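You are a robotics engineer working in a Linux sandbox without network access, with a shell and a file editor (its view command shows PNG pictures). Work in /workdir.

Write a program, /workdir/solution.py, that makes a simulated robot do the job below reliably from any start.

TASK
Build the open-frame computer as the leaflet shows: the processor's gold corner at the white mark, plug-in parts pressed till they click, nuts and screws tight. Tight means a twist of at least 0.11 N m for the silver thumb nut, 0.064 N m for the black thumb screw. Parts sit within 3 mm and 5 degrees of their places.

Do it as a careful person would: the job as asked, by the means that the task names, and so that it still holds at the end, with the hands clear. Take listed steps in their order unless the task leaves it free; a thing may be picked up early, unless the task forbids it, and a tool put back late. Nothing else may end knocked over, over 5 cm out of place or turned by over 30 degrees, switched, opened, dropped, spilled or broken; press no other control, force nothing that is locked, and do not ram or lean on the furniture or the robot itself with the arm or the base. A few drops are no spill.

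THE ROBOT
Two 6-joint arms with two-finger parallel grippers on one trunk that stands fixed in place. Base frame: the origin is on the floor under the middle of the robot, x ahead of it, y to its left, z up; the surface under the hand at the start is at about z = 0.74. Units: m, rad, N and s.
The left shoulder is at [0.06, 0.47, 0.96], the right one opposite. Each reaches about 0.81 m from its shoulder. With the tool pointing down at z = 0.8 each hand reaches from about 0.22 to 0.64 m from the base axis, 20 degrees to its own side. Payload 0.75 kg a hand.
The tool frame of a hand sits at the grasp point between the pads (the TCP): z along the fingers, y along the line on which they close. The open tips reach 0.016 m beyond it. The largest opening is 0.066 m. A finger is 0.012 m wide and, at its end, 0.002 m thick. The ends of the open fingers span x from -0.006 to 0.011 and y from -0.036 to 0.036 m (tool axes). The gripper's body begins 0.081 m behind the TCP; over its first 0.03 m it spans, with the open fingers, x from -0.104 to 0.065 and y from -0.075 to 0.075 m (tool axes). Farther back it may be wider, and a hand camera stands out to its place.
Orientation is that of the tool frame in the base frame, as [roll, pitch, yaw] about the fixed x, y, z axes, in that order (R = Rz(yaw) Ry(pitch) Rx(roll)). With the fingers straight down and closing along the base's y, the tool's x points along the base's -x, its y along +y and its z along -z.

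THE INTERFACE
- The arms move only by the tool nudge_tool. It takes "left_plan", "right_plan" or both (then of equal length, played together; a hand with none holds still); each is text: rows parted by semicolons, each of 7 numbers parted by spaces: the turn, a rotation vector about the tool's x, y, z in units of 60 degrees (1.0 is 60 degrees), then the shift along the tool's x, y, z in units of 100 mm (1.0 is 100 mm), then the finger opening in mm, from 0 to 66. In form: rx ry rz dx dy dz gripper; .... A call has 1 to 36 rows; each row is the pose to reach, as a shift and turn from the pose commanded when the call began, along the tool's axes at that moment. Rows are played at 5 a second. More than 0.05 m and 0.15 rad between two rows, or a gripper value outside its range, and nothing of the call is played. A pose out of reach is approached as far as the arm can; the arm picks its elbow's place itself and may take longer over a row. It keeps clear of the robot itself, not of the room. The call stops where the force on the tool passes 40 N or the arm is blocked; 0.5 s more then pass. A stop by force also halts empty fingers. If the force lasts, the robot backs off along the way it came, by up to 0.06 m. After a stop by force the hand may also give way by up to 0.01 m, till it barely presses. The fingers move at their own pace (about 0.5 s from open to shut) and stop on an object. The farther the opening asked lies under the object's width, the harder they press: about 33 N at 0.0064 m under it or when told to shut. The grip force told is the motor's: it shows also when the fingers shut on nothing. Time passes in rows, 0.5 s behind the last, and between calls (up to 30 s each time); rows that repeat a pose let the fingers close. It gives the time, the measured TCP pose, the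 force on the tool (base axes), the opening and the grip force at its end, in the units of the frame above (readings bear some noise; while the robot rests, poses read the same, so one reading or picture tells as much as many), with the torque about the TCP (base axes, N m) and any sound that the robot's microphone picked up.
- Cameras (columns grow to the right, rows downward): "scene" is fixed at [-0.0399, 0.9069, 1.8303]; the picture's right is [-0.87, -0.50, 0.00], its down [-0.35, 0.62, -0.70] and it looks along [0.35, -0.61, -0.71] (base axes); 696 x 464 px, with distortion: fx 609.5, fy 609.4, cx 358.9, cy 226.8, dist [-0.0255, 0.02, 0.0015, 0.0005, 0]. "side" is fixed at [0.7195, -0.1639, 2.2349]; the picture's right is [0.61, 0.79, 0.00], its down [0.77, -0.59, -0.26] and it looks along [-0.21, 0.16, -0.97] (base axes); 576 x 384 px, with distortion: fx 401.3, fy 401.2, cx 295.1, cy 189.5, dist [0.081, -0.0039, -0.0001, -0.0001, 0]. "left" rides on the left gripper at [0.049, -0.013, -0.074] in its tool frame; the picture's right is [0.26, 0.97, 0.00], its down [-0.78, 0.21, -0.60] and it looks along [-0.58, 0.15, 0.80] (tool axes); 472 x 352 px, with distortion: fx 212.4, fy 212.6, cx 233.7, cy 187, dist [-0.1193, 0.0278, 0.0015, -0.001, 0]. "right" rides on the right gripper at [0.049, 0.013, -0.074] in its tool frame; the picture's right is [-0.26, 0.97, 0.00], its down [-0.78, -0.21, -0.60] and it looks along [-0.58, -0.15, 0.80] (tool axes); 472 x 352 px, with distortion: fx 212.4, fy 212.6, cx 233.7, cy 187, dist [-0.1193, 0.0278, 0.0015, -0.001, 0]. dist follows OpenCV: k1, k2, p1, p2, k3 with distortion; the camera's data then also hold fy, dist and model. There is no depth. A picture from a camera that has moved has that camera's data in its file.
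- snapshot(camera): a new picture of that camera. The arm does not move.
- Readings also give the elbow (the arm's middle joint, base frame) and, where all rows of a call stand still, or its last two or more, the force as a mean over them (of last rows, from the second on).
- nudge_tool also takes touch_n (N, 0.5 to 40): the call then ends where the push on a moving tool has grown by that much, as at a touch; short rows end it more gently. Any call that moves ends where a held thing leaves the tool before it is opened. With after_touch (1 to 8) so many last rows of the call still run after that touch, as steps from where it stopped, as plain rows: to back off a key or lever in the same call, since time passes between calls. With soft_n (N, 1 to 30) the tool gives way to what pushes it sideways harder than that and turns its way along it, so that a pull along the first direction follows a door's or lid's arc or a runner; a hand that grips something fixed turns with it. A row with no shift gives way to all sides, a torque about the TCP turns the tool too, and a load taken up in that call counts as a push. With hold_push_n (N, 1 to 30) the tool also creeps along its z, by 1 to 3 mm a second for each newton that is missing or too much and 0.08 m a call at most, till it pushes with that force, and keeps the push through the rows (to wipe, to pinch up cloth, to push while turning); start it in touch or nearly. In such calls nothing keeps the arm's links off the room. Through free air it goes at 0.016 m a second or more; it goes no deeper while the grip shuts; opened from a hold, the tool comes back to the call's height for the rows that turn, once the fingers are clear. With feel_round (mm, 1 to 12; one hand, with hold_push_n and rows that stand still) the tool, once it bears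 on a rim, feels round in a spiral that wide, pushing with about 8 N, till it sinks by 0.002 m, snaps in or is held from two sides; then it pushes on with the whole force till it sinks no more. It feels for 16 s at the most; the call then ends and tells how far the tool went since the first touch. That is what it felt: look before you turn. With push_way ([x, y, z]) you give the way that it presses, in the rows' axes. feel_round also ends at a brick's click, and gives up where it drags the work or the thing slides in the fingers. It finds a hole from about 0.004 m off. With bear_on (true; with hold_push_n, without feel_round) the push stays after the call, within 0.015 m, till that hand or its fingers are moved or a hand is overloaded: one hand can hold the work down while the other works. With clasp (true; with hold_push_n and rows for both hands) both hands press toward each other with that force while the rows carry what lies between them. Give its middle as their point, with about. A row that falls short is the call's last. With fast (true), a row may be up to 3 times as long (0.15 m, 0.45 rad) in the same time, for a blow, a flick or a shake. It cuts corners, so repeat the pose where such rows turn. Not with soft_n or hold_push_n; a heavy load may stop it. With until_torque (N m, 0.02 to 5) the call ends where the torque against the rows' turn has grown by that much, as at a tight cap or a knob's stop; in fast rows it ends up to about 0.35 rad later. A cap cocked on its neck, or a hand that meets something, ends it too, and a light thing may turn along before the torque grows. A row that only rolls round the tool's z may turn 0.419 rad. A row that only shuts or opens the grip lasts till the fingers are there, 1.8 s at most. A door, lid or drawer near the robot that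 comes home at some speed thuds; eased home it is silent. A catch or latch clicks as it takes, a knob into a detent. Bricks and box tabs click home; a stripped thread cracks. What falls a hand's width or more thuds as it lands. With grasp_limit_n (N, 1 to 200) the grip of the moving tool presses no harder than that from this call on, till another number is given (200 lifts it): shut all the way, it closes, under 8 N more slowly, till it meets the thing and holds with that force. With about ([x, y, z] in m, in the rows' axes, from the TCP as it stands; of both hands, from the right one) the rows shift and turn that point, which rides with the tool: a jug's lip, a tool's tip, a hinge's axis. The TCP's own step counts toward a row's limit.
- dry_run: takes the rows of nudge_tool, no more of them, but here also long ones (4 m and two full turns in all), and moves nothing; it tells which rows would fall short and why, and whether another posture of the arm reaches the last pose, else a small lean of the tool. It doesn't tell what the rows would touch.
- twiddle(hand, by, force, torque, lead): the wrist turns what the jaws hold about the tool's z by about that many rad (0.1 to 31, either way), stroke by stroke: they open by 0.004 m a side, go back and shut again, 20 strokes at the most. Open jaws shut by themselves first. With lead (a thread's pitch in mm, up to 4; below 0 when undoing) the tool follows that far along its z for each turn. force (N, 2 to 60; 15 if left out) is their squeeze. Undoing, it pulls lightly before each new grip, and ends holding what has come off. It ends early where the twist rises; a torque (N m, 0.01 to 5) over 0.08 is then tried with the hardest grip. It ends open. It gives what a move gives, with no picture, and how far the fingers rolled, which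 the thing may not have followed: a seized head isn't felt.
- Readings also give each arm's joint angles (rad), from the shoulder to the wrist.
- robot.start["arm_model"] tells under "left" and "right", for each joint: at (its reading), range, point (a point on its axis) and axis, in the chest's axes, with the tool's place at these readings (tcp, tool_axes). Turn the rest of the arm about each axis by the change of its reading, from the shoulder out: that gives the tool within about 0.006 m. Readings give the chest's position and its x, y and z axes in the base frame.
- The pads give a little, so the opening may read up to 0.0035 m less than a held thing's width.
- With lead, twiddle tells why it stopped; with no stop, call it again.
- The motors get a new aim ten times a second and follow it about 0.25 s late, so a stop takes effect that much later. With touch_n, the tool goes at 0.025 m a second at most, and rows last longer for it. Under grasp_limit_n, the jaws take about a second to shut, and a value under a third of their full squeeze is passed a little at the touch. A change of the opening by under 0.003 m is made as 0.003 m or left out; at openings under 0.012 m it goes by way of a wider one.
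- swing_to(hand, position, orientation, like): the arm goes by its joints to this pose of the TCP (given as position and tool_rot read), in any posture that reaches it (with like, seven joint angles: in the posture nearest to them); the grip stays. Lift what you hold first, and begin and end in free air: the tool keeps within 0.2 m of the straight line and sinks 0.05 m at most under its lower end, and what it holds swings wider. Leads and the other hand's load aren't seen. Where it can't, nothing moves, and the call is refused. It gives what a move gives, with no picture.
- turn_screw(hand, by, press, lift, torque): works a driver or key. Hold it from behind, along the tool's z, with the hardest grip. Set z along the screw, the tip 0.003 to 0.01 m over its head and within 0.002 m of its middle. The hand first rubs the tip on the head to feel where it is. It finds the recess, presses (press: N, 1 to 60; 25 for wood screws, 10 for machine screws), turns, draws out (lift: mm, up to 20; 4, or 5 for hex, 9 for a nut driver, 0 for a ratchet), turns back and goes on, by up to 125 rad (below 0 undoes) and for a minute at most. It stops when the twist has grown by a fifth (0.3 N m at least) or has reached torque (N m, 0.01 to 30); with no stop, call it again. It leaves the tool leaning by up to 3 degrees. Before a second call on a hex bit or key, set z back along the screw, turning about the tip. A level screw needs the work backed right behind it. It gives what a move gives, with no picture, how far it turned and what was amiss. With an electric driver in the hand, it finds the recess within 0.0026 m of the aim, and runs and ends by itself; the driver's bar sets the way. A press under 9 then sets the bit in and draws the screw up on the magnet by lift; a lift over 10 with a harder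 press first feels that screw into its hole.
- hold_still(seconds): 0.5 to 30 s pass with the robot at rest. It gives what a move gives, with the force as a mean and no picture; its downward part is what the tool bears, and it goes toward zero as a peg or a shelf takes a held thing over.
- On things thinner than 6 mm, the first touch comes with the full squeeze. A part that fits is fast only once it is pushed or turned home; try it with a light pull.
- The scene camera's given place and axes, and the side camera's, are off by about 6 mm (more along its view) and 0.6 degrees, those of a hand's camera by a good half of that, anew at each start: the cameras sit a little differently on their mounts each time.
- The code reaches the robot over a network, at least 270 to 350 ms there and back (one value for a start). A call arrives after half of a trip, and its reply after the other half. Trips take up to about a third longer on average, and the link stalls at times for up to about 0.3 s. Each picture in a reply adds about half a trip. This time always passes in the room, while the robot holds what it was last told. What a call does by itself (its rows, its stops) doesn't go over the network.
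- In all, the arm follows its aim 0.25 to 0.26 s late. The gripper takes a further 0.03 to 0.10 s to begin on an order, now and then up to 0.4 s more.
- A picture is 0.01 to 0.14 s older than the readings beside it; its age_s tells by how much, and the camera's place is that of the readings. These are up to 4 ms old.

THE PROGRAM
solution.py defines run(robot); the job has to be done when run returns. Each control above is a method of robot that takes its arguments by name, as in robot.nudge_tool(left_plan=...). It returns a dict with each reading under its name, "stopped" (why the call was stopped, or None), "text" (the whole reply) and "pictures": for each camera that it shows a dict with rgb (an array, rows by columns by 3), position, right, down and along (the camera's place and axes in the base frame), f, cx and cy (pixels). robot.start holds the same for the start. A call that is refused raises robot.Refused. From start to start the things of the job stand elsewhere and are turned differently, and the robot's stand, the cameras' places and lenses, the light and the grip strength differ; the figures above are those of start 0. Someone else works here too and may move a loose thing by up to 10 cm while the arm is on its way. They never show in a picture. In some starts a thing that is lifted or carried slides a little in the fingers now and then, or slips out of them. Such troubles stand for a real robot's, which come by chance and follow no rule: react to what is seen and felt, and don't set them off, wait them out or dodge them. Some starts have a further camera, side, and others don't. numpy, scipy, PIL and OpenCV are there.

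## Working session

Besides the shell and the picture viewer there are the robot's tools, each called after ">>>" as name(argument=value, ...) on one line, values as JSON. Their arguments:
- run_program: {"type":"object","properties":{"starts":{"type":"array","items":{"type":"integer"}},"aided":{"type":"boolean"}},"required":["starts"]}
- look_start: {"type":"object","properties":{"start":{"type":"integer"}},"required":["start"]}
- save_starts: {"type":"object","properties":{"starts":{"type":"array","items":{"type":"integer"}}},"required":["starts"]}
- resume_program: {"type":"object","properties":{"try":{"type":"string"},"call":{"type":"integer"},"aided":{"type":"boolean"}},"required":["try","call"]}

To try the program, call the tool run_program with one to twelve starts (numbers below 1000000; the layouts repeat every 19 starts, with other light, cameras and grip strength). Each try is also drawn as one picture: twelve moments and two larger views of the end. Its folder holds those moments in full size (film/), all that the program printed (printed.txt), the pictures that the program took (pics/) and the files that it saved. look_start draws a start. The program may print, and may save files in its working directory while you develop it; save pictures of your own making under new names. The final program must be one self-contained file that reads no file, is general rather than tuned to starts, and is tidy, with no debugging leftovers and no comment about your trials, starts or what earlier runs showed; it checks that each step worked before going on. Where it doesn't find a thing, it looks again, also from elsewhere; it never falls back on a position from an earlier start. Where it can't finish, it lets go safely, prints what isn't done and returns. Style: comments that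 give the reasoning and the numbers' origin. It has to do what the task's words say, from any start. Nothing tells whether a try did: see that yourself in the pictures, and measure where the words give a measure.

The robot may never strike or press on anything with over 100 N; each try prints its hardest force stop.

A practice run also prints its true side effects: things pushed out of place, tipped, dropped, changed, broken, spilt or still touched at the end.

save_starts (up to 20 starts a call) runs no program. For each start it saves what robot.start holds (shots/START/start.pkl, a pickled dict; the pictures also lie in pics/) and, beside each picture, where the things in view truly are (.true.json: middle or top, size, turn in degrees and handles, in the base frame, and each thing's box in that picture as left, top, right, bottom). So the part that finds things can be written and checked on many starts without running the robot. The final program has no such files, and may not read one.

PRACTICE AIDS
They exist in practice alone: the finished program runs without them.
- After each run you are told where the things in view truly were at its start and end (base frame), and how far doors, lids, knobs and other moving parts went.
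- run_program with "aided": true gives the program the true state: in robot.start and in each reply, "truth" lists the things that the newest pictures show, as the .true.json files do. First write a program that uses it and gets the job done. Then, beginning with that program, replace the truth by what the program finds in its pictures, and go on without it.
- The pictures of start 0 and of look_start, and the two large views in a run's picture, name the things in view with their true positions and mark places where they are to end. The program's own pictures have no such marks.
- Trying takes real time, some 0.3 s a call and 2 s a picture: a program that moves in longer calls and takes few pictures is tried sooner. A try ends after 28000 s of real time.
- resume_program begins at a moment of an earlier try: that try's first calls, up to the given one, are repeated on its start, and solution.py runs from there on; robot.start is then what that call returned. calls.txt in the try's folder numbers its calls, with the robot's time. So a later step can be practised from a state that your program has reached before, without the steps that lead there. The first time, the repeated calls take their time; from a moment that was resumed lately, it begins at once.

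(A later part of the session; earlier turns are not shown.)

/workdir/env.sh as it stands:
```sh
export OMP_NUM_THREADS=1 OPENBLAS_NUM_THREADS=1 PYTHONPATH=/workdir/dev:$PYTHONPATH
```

```bash
cd /workdir; . ./env.sh; ls src dev; wc -l src/*; cat src/z_run.txt; cat dev/build.py
```

```text
dev:
arm0.py
build.py
cam.py
cam2.py
crop.py
d2.py
d3.py
dry.py
ds
ds.py
dsum.py
e1.py
e2.py
e3.py
e4.py
e5.py
ed.py
fing.py
fing2.py
fing3.py
fitm.py
fr.py
ident.py
inh.py
insp.py
kin.py
ko.py
lg.sh
logs.py
m
mem.py
mock.py
old
pl.py
poses.pkl
refit.py
replay.py
res.py
resume.json
s1.py
s10.py
s11.py
s2.py
s3.py
s4.py
s5.py
s6.py
s7.py
s8.py
s9.py
sagfit.py
sh.py
sheet.py
show.py
skip.json
small.py
src_bak_022
src_bak_023
src_bak_028
src_bak_029
src_bak_030
stops.py
stops2.py
t1.py
t2.py
t3.py
t4.py
t5.py
t8.py
t9.py
tab.py
tie.py
top.py
tr.py
tri_nut.pkl
tri_screw.pkl
triples.py
util.py
why.py
why2.py
wrap.py
x1.py
x10.py
x2.py
x3.py
x4.py
x5.py
x6.py
x7.py
x8.py
x9.py

src:
a_geom.py
b_mat.py
c_parts.py
d_vision.py
e_filter.py
f_arm.py
g_bench.py
h_moves.py
i_find.py
i_small.py
j_hand.py
k_build.py
z_run.txt
   295 src/a_geom.py
    16 src/b_mat.py
   233 src/c_parts.py
   356 src/d_vision.py
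    61 src/e_filter.py
   195 src/f_arm.py
   123 src/g_bench.py
   211 src/h_moves.py
   225 src/i_find.py
   282 src/i_small.py
   437 src/j_hand.py
   402 src/k_build.py
    15 src/z_run.txt
  2851 total


def run(robot):
    builder, left = Builder(robot), list(STEPS)
    try:
        builder.survey()
        while left:
            builder.install(left[0])
            left.pop(0)
        builder.check_catches()
        print('The computer is built.')
    except Trouble as trouble:
        print(f'Not finished: {trouble}.' + (' Not fitted: ' + ', '.join(step.name for step in left) + '.') * bool(left))
    finally:
        builder.finish()
"""concatenate the sources into one module"""
import sys,glob,types
def text(files): return ''.join(open(f).read() for f in files)
def load(upto='z'):
    m=types.ModuleType('S'); 
    for f in sorted(glob.glob('/workdir/src/*.py')):
        if f.split('/')[-1][0]<=upto: exec(compile(open(f).read(),f,'exec'),m.__dict__)
    return m
if __name__=='__main__':
    open('/workdir/solution.py','w').write(text(sorted(glob.glob('/workdir/src/*.py'))+sys.argv[1:]))
    import ast,builtins
    src=open('/workdir/solution.py').read(); tree=ast.parse(src); known=set(dir(builtins)); attrs=set()
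    for n in ast.walk(tree):
        if isinstance(n,(ast.FunctionDef,ast.ClassDef)): known.add(n.name); attrs.add(n.name)
        elif isinstance(n,ast.Name) and not isinstance(n.ctx,ast.Load): known.add(n.id); attrs.add(n.id)
        elif isinstance(n,ast.arg): known.add(n.arg)
        elif isinstance(n,ast.alias): known.add((n.asname or n.name).split('.')[0])
        elif isinstance(n,ast.ExceptHandler) and n.name: known.add(n.name)
        elif isinstance(n,ast.Attribute) and not isinstance(n.ctx,ast.Load): attrs.add(n.attr)
    for n in ast.walk(tree):
        if isinstance(n,ast.Name) and n.id not in known: print('UNDEFINED',n.id,n.lineno)
        if isinstance(n,ast.Attribute) and isinstance(n.value,ast.Name) and n.value.id in('self','arm','thing') and n.attr not in attrs: print('NO ATTR',n.attr,n.lineno)
    print(src.count('\n'),'lines')
```

```bash
cd /workdir; cat src/k_build.py
```

```text
# ----------------------------------------------------------------------------------------------
# Building the computer.
# ----------------------------------------------------------------------------------------------

# A part's seat on its base, and two heights above the seat (mm): where the part meets the rim of
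# its place, and where it has surely got in. twist is what a thread is tightened to (N m).
Step = collections.namedtuple('Step', 'name seat entry inside clicks twist base', defaults=(False, 0, 'frame'))
STEPS = [
    Step('processor', at(0, 0, 21.4), 2.6, 1.2),
    Step('socket frame', at(0, 0, 24.1), 13, 11),
    Step('nut 1', at(0, -44, 30.1), 6.6, 4.7, twist=0.115),
    Step('nut 2', at(0, 44, 30.1), 6.6, 4.7, twist=0.115),
    Step('heat shield', at(53, 0, 21.5), 3.2, 2.4, True),
    Step('memory 1', at(5, 92.2, 19.2), 5.6, 4.2, True),
    Step('memory 2', at(5, 118.2, 19.2), 5.6, 4.2, True),
    Step('cooler', at(0, 0, 26.4), 3.7, 2.8, True),
    Step('fan', at(-35, 0, 31), 32, 29, base='cooler'),
    Step('sound card', at(153, -39.8, 18.6), 7.2, 5.6, True),
    Step('graphics card', at(90, -8, 18.6), 7.2, 5.6, True),
    Step('screw 1', at(98, -116.6, 114.6), 10, 7, twist=0.07),
    Step('screw 2', at(160.5, -116.6, 114.6), 10, 7, twist=0.07),
    Step('disk', at(115, 166.1, 9), 20.4, 18.6, True)]


def leaning_hands(point, leans):
    """Poses of the hand with its tips on a point, at every yaw and leaning every way by these angles; and the angles."""
    options = [(lean, way, yaw) for lean in leans for way in (range(0, 360, 30) if lean else [0]) for yaw in range(0, 360, 15)]
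    lean, way, yaw = np.array(options, float).T
    return pose(rz(way) @ ry(180 + lean) @ rz(way - yaw), point) @ pose(p=-TIP), lean


class Builder(Handler):
    def seats(self, step):
        """The poses that count as seated, in the base's frame."""
        part = self.things[step.name].part
        return step.seat @ (pose(rz(np.arange(0, 360, 15))) if part.round else part.likes)

    def offset(self, step):
        """How far a part is from its seat: the shift (mm, along the base's axes) and the angle (degrees)."""
        thing = self.things[step.name]
        local = inv(self.things[step.base].T) @ thing.T
        d = min((change(seat, local) for seat in self.seats(step)), key=lambda d: norm(d[3:]))
        return d[:3] / MM, (angle_between(local[:3, 2], Z) if thing.part.round else norm(d[3:])) / DEG

    def report(self, word, step):
        arm = self.things[step.name].arm
        local = inv(self.things[step.base].T) @ self.things[step.name].T
        d = min((change(seat, local) for seat in self.seats(step)), key=lambda d: norm(d[3:]))
        self.note(word, d[:3] / MM, d[3:] / DEG, *((arm.force, arm.width * 1e3) if arm else ()))

    def sits(self, step):
        """Whether a part is in its place, or as far in as it gets before it is pressed or turned."""
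        shift, angle = self.offset(step)
        if step.name == 'fan':  # Between its guides it can only be at their foot, and it is hard to see against the fins.
            return norm(shift[:2]) < 6 and shift[2] < 10 and angle < 8
        height = step.inside + 1 + bool(step.twist) / 2 if step.clicks or step.twist else min(step.inside + 0.5, 2.5)
        return norm(shift[:2]) < 3 and shift[2] < height and angle < (15 if step.twist else 6)

    def build_in(self, step, seated):
        """From here on a part moves with its base. A nut or screw stands on its thread, which is 4.4 mm long."""
        thing, base = self.things[step.name], self.things[step.base]
        local = inv(base.T) @ thing.T
        seat = min(self.seats(step), key=lambda seat: norm(change(seat, local)[3:]))
        if seated:
            self.put_on(thing, base, seat, spread(0.7, 1))
        else:
            self.put_on(thing, base, moved(seat, Z * 4.4 * MM) if step.twist else local, spread(1, 1.5))

    def look_on(self, arms, step):
        things = [self.things[name] for name in (step.base, step.name) if name != 'frame']
        if things[-1].arm:
            self.loosen_grip(things[-1], 1.5)
        fits = [self.glance(arm, *things).fits[-1] for arm in arms]
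        self.note('looked', [(fit.quality, fit.weight) for fit in fits])
        return max(fit.quality for fit in fits)

    def feel_in(self, step, wanted):
        """Sets a part lightly on the rim of its place, and moves it round in growing rings until it sinks in."""
        thing = self.things[step.name]
        self.push(thing.arm, wanted(step.entry), [0, 0, 0, 1, 2, 3], thing.T[:3, 3], 1.5)
        self.report('down', step)
        drift, n = np.zeros(3), np.arange(16)
        for k in range(4):
            shift, _ = self.offset(step)
            if k and shift[2] < step.inside + 1 and norm(shift[:2]) < 1.5:
                break
            drift -= 0.5 * self.things[step.base].T[:3, :2] @ shift[:2] * MM
            ring = (spin(2, n * 0.55 + k) @ X) * (1.2 + 0.6 * k) * MM * np.minimum(1, np.minimum(n + 1, 15 - n) / 2)[:, None]
            self.push(thing.arm, moved(wanted(shift[2] - 0.5), drift + ring), [3] * len(n), thing.T[:3, 3], 1.5)
            self.report('ring', step)

    def press(self, arm, hand, point, most, since):
        """Presses harder step by step until a catch is heard to take, then eases off. The robot stops by itself at 40 N."""
        with contextlib.suppress(Stopped):
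            for force in np.arange(6, 28, 3.5):
                self.push(arm, hand, force - np.array([2, 1, 0]), point)
                self.note('press', force, (arm.hand - hand)[:3, 3] / MM, arm.force)
                if self.link.clicked(since) or norm(arm.force) > most or (arm.hand - hand)[2, 3] < -5 * MM:
                    break
            self.push(arm, arm.hand, np.linspace(force, 1, 4)[1:], point)

    def press_home(self, step, wanted, since):
        """Presses a held part till it clicks. One that sticks on the bevel beside its slot is rocked across the slot.

        The rocking grows slowly, so that the part creeps into the slot before it can slide off the rim.
        """
        thing = self.things[step.name]
        arm, n = thing.arm, np.arange(25)
        # A torque of more than some 0.3 N m would prise the fingers apart.
        across = unit(arm.hand[:3, 1] * [1, 1, 0]) * 0.3 / max((arm.tip - thing.T[:3, 3])[2], 27 * MM)
        for k, share in enumerate((0, 0.6, 0.85, 1, 1)):
            if share:
                sway = np.sin(n * np.pi / 4) * np.linspace(share - 0.3, share, len(n))
                with contextlib.suppress(Stopped):
                    self.push(arm, wanted(self.offset(step)[0][2] - 1), np.minimum(5 + 3 * n, 10), thing.T[:3, 3], aside=across * sway[:, None])
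                self.report('rocked', step)
            shift = self.offset(step)[0]
            astray = norm(shift[:2]) > 3.5
            self.press(arm, wanted(shift[2] - 3), thing.T[:3, 3], 0 if astray else 20 + 1.5 * k, since)
            if astray or self.link.clicked(since):
                return

    def insert(self, step, seat):
        """Puts the held part into its place, presses it home if it has a catch, and lets go."""
        thing, base = self.things[step.name], self.things[step.base]
        arm, things, since = thing.arm, [base, thing][step.base == 'frame':], len(self.link.catches)
        # The fan's top ends level with the cooler's, which leaves no room for a finger. It slides down the rest of its guides by itself.
        last = 16 if step.name == 'fan' else step.inside - 1 if step.twist else 0

        def wanted(height):
            # The fan slides down along the cooler's fins, so it comes toward them from the side.
            aside = -base.T[:3, 0] * max(height - step.entry - 4, 0) * 0.7 * (step.name == 'fan')
            return self.hand_for(arm, moved(base.T @ seat, (Z * height + aside) * MM))

        self.clear_for(arm, base.T[:3, 3], (base.T @ seat)[:3, 3])
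        self.go(arm, arm.joints_for(wanted(step.entry + 27)))
        arms = self.watch(arm, thing, (step.entry + 27) * MM)
        self.look_on(arms, step)
        self.report('over', step)
        # A part that is in but has not clicked is left to the fingertips only after more tries; a memory module might fall over.
        patience = 5 if thing.kind == 'memory' else int(step.clicks)
        for attempt in range(patience + 3):
            # The memory's slots have posts at their ends that stand 10 mm above the rim.
            hover = step.entry + (13 if thing.kind == 'memory' else 7)
            self.settle(arm, lambda: wanted(hover), things, 1.0 * MM, 3.5 * MM, 4)
            self.look_on(arms[:1], step)
            self.report('hover', step)
            if norm(self.offset(step)[0][:2]) > 1.8 or self.offset(step)[1] > 2:
                self.settle(arm, lambda: wanted(hover), things, 1.0 * MM, 3.5 * MM, 3)
            self.feel_in(step, wanted)
            self.look_on(arms, step)
            self.report('seen', step)
            shift, angle = self.offset(step)
            if shift[2] > step.entry + 1 + 2 * step.clicks or norm(shift[:2]) > 3 or angle > 7:
                continue
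            heights = np.r_[np.arange(shift[2], last, -2), min(last, shift[2])]
            self.push(arm, np.array([wanted(height) for height in heights]), [3 * (last < 10)] * len(heights), thing.T[:3, 3], 1.5)
            self.report('slid', step)
            if step.clicks:
                self.press_home(step, wanted, since)
            if self.link.clicked(since):
                break
            self.look_on(arms, step)
            self.report('home?', step)
            shift = self.offset(step)[0]
            enough = step.inside + 1 + attempt / 4 if step.twist else max(last + 3, min(step.inside, 3))
            if shift[2] < enough and norm(shift[:2]) < 3 + last / 5 and attempt >= patience:
                self.push(arm, arm.hand, [2 * (last < 10), 1 * (last < 10)], thing.T[:3, 3])
                break
        else:
            self.slide(arm, wanted(step.entry + 27))
            raise Trouble(f'the {thing.kind} does not go in')
        self.release(arm)
        self.belief.loosen(self.things['frame'].estimate, pushed(0.5))
        if not self.link.clicked(since):
            thing.estimate.value = moved(thing.T, -Z * (self.offset(step)[0][2] - 2) * MM * (step.name == 'fan'))
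            self.belief.loosen(thing.estimate, spread(np.array([0.7, 0.7, 0.5 + last / 4]), 1))
            self.look_on(arms, step)
            self.report('let go', step)
            if not self.sits(step):
                raise Trouble(f'the {thing.kind} does not sit in its place')
        self.build_in(step, self.link.clicked(since) or not (step.clicks or step.twist))

    def press_top(self, step):
        """Presses a part home with the shut fingertips."""
        thing = self.things[step.name]
        hands, lean = leaning_hands(apply(thing.T, np.r_[thing.part.centre[:2], thing.part.shape.high[:, 2].max()]), (0, 10, 20, 30))
        # The tips are longest along the tool's x, so that goes across a narrow top.
        long_side = (self.things[step.base].T @ step.seat)[:3, np.argmax(np.ptp(thing.part.shape.outline, axis=0)[:2])]
        arm, k = self.best_hand(hands, (lean / 20) ** 2 + 2 * np.abs(hands[:, :3, 0] @ long_side), 4 * MM, [thing])
        local = inv(thing.T) @ hands[k]
        self.clear_for(arm, thing.T[:3, 3])
        self.go(arm, arm.joints_for(moved(thing.T @ local, Z * 35 * MM)), 35 * MM)
        self.look_on([arm], step)
        self.report('to press', step)
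        if not self.sits(step):
            self.put(thing, thing.T, spread(2, 2), thing.J)
            raise Trouble(f'the {thing.kind} does not sit in its place')
        arm.opening = 3 * MM
        self.settle(arm, lambda: moved(thing.T @ local, Z * 9 * MM), [], 1.2 * MM, 4 * MM)
        since = len(self.link.catches)
        self.push(arm, thing.T @ local, [0, 0, 1, 2, 3], arm.tip)
        self.press(arm, moved(thing.T @ local, Z * ((arm.hand - thing.T @ local)[2, 3] - 3 * MM)), arm.tip, 28, since)
        self.slide(arm, moved(arm.hand, Z * 35 * MM))
        self.belief.loosen(self.things['frame'].estimate, pushed(0.5))
        self.belief.loosen(thing.estimate, spread(np.array([0.5, 0.5, 2]), 1))

    def latch(self, step, since):
        """Presses a part till it clicks. If twice is not enough, it is taken out and put in anew."""
        thing = self.things[step.name]
        for attempt in range(6):
            if self.link.clicked(since):
                return self.build_in(step, True)
            if attempt == 2:
                self.put(thing, thing.T, spread(1, 1), thing.J)
                self.bring(step, True)
            elif attempt < 5:
                self.press_top(step)
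        raise Trouble(f'the {thing.kind} does not click')

    def tighten(self, step):
        """Turns a nut or screw down by strokes of nearly a full turn of the wrist; its thread takes some six turns.

        The pads roll off a head that stands still for 0.6 rad. So a long stroke ends at the first sign
        of a twist, and the full twist is then given by slow, short strokes, each from a fresh grip.
        """
        thing = self.things[step.name]
        width, tips = thing.part.grips[0].width, Z * (thing.part.shape.high[:, 2].max() - 8 * MM)
        wide, shut = width + 12 * MM, 0 if thing.kind == 'nut' else width - 8 * MM
        hands, lean = leaning_hands(apply(thing.T, tips), (0, 3, 6, 9, 12, 15, 18))
        arm, k = self.best_hand(hands, lean / 2, wide - 2 * MM, [thing])
        self.park(self.other(arm))
        self.approach(arm, thing, inv(thing.T) @ hands[k], wide)
        self.note('twist', arm.side, arm.hand[:3, 2], (arm.tip - apply(thing.T, tips)) * 1e3, arm.q)

        def stroke(start, angle, pace, twist, press=False):
            """Whether the twist was reached."""
            arm.hover()
            arm.roll(start - arm.q[5], wide)
            self.note('off', (apply(thing.T, tips) - arm.tip) * 1e3)
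            if norm(apply(thing.T, tips) - arm.tip) > 3 * MM:
                self.settle(arm, lambda: moved(arm.hand, apply(thing.T, tips) - arm.tip), [], 1.5 * MM, 2.2 * MM)
            self.fingers_to(arm, shut, 1)
            if not -2.6 * MM < arm.width - width < 3 * MM:
                self.put(thing, thing.T, spread(2, 5), thing.J)
                raise Trouble(f'the {thing.kind} is not on its thread')
            if press:
                self.push(arm, arm.hand, [2, 4], arm.tip)
            with contextlib.suppress(Stopped):
                arm.roll(angle, shut, pace, until_torque=twist)
            self.note('rolled', arm.q[5] - start, arm.width * 1e3, arm.reply[arm.side + '_grasp_force'], arm.reply[arm.side + '_wrist_torque'], arm.reply[arm.side + '_contact_force'])
            sunk = min((arm.q[5] - start) / (2 * np.pi) * 0.7 * MM, (thing.estimate.value - step.seat)[2, 3])
            thing.estimate.value = moved(thing.estimate.value, -Z * sunk)
            return 'torque' in str(arm.reply['stopped'])

        low, high = arm.LOW[5] + 0.05, arm.HIGH[5] - 0.05
        for count in range(13):
            stroke(low, high - low, 0.2, 0.04, count in (0, 1, 8, 9))
            start = np.clip(arm.q[5], low, high - 0.9)
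            if arm.reply['stopped'] and any(stroke(start, 0.5, 0.03, step.twist) for _ in range(3)):
                # A little more, for a margin: the pads slip before they can harm the thread.
                with contextlib.suppress(Stopped):
                    arm.roll(0.15, shut, 0.03)
                self.note('tight', arm.width * 1e3, arm.reply[arm.side + '_wrist_torque'])
                break
        else:
            self.put(thing, thing.T, spread(2, 5), thing.J)
            raise Trouble(f'the {thing.kind} does not get tight')
        arm.hover()
        self.release(arm)
        self.belief.loosen(self.things['frame'].estimate, pushed(1))
        self.build_in(step, True)

    def find_again(self, step):
        """A part that was lost sight of is mostly where it last was, or has dropped into its place."""
        thing = self.things[step.name]
        if thing.centre[2] > TABLE:
            poses, seat = [thing.T], self.things[step.base].T @ step.seat
            if norm(thing.centre - apply(seat, thing.part.centre)) < 0.06:
                poses += [moved(seat, Z * height * MM) for height in (0, step.inside)]
            if thing.name in HOLDERS and norm(thing.centre - apply(self.in_holder(thing)[0], thing.part.centre)) < 0.06:
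                poses.append(self.in_holder(thing)[0])
            if thing.part.round and len(poses) == 1:
                return self.find(thing)
            thing.found, views = True, []
            for _ in range(2):
                views.append(self.look(thing.centre, min(0.115 + 1.5 * thing.part.shape.radius, 0.27), (60, 45, 75), earlier=views, skip=thing))
            thing.found = False
            evidence = self.evidence(views)
            guesses = [self.weigh(thing, evidence, T, spread(2 + 0.03 * thing.part.shape.radius / MM, 4), lying=T is poses[0]) for T in poses]
            self.note('again', *[f'{g.merit:.2f}/{g.colour:.2f}' for g in guesses])
            for guess in sorted(guesses, key=lambda guess: -guess.merit):
                if guess.colour > 0.3 and self.adopt(thing, guess, 0.4):
                    return
        self.find(thing)

    def bring(self, step, anew=False):
        """Takes a part to its place, by way of other grips if need be. With anew it is first taken out of that place."""
        thing, base = self.things[step.name], self.things[step.base]
        lift = Z * step.inside * MM * bool(step.twist or step.name == 'fan')
        for _ in range(8):
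            if not thing.arm:
                self.check_trays()
            if not thing.found:
                self.find_again(step)
            if step.name == 'processor' and not thing.arm:
                self.find_gold(thing)
            if not (thing.arm or anew) and self.sits(step):
                return self.build_in(step, not (step.clicks or step.twist))
            leg = self.plan(thing, moved(base.T @ self.seats(step), lift))
            self.note('LEG', step.name, leg.arm.side, leg.cost, leg.last, (thing.T @ leg.grip.hand)[:3, 2], (leg.goal @ leg.grip.carried)[:3, 2],
                      leg.goal[:3, 3], leg.goal[2, :3], leg.grip.hand is leg.grip.carried, 'SHOVE' * bool(leg.grip.shove.any()))
            seat = inv(base.T) @ moved(leg.goal, -lift)
            if leg.grip.shove.any():
                self.shove(thing, leg)
                continue
            if not thing.arm:
                self.pick(thing, leg)
                if norm(change(inv(leg.grip.carried), thing.estimate.value)[3:]) > 10 * DEG:
                    continue
            if leg.last:
                return self.insert(step, seat)
            self.set_down(thing, leg)
        raise Trouble(f'the {thing.kind} could not be turned the right way up')

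    def recover(self, thing):
        """After a mishap: takes the hands away from what they touch, and doubts what may have moved."""
        for arm in self.arms:
            with contextlib.suppress(Trouble):
                arm.hover()
            close = self.path_rooms(arm, arm.q[None]).min() < 12 * MM
            if arm.held and not arm.holds():
                self.detach(arm)
            with contextlib.suppress(Trouble):
                if close and not arm.held:
                    self.release(arm)
            with contextlib.suppress(Trouble):
                if close or arm.held:
                    self.rise(arm)
        if thing.arm:
            self.find_swing(thing, inv(thing.estimate.value), np.arange(-36, 37, 6), [thing.arm])
        frame = self.things['frame']
        if norm((thing.centre - frame.centre)[:2]) < 0.25:
            self.belief.loosen(frame.estimate, pushed(2))
            with contextlib.suppress(Trouble):
                self.look(frame.centre, 0.3, (70, 55))
        thing.found = bool(thing.arm or thing.base)

    def install(self, step):
        thing, since = self.things[step.name], len(self.link.catches)
        thing.found &= not thing.part.round  # So far a nut or screw is only known roughly.
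        for attempt in range(7):
            try:
                if not thing.base:
                    self.bring(step, step.clicks and attempt % 2 and not self.link.clicked(since))
                if step.name == 'processor':
                    self.find_gold(thing)
                    if not self.sits(step):
                        self.put(thing, thing.T, spread(1, 1), thing.J)
                        raise Trouble('its gold corner is not at the mark')
                if step.twist:
                    self.tighten(step)
                if step.clicks:
                    self.latch(step, since)
                return
            except Trouble as trouble:
                print(f'{step.name}: {trouble}; trying again')
                self.note('TROUBLE', step.name, trouble)
                self.recover(thing)
        raise Trouble(f'the {thing.kind} could not be fitted')

    def check_catches(self):
        """If a catch was heard to let go, all the plug-in parts are pressed again until it has taken."""
        steps = [step for step in STEPS if step.clicks]
        for step in steps[::-1]:
            if sum(self.link.catches) < len(steps):
                with contextlib.suppress(Trouble):
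                    self.press_top(step)
        if sum(self.link.catches) < len(steps):
            raise Trouble('a plug-in part has come loose again')

    def let_go(self, arm):
        """Puts what a hand holds back into its holder or on a free spot; failing that, on whatever is under it."""
        thing = arm.held
        try:
            goals = self.spots(thing)[:20] if thing.part.stands else self.in_holder(thing)[0][None]
            self.set_down(thing, self.plan(thing, goals))
        except Trouble:
            if arm.held:
                with contextlib.suppress(Trouble):
                    arm.play(arm.ik(moved(arm.command, -Z * np.arange(1, 36)[:, None] * 8 * MM)), touch_n=8)
                self.release(arm)

    def finish(self):
        for arm in self.arms:
            with contextlib.suppress(Trouble):
                if arm.held:
                    self.let_go(arm)
            with contextlib.suppress(Trouble):
                self.park(arm)
```

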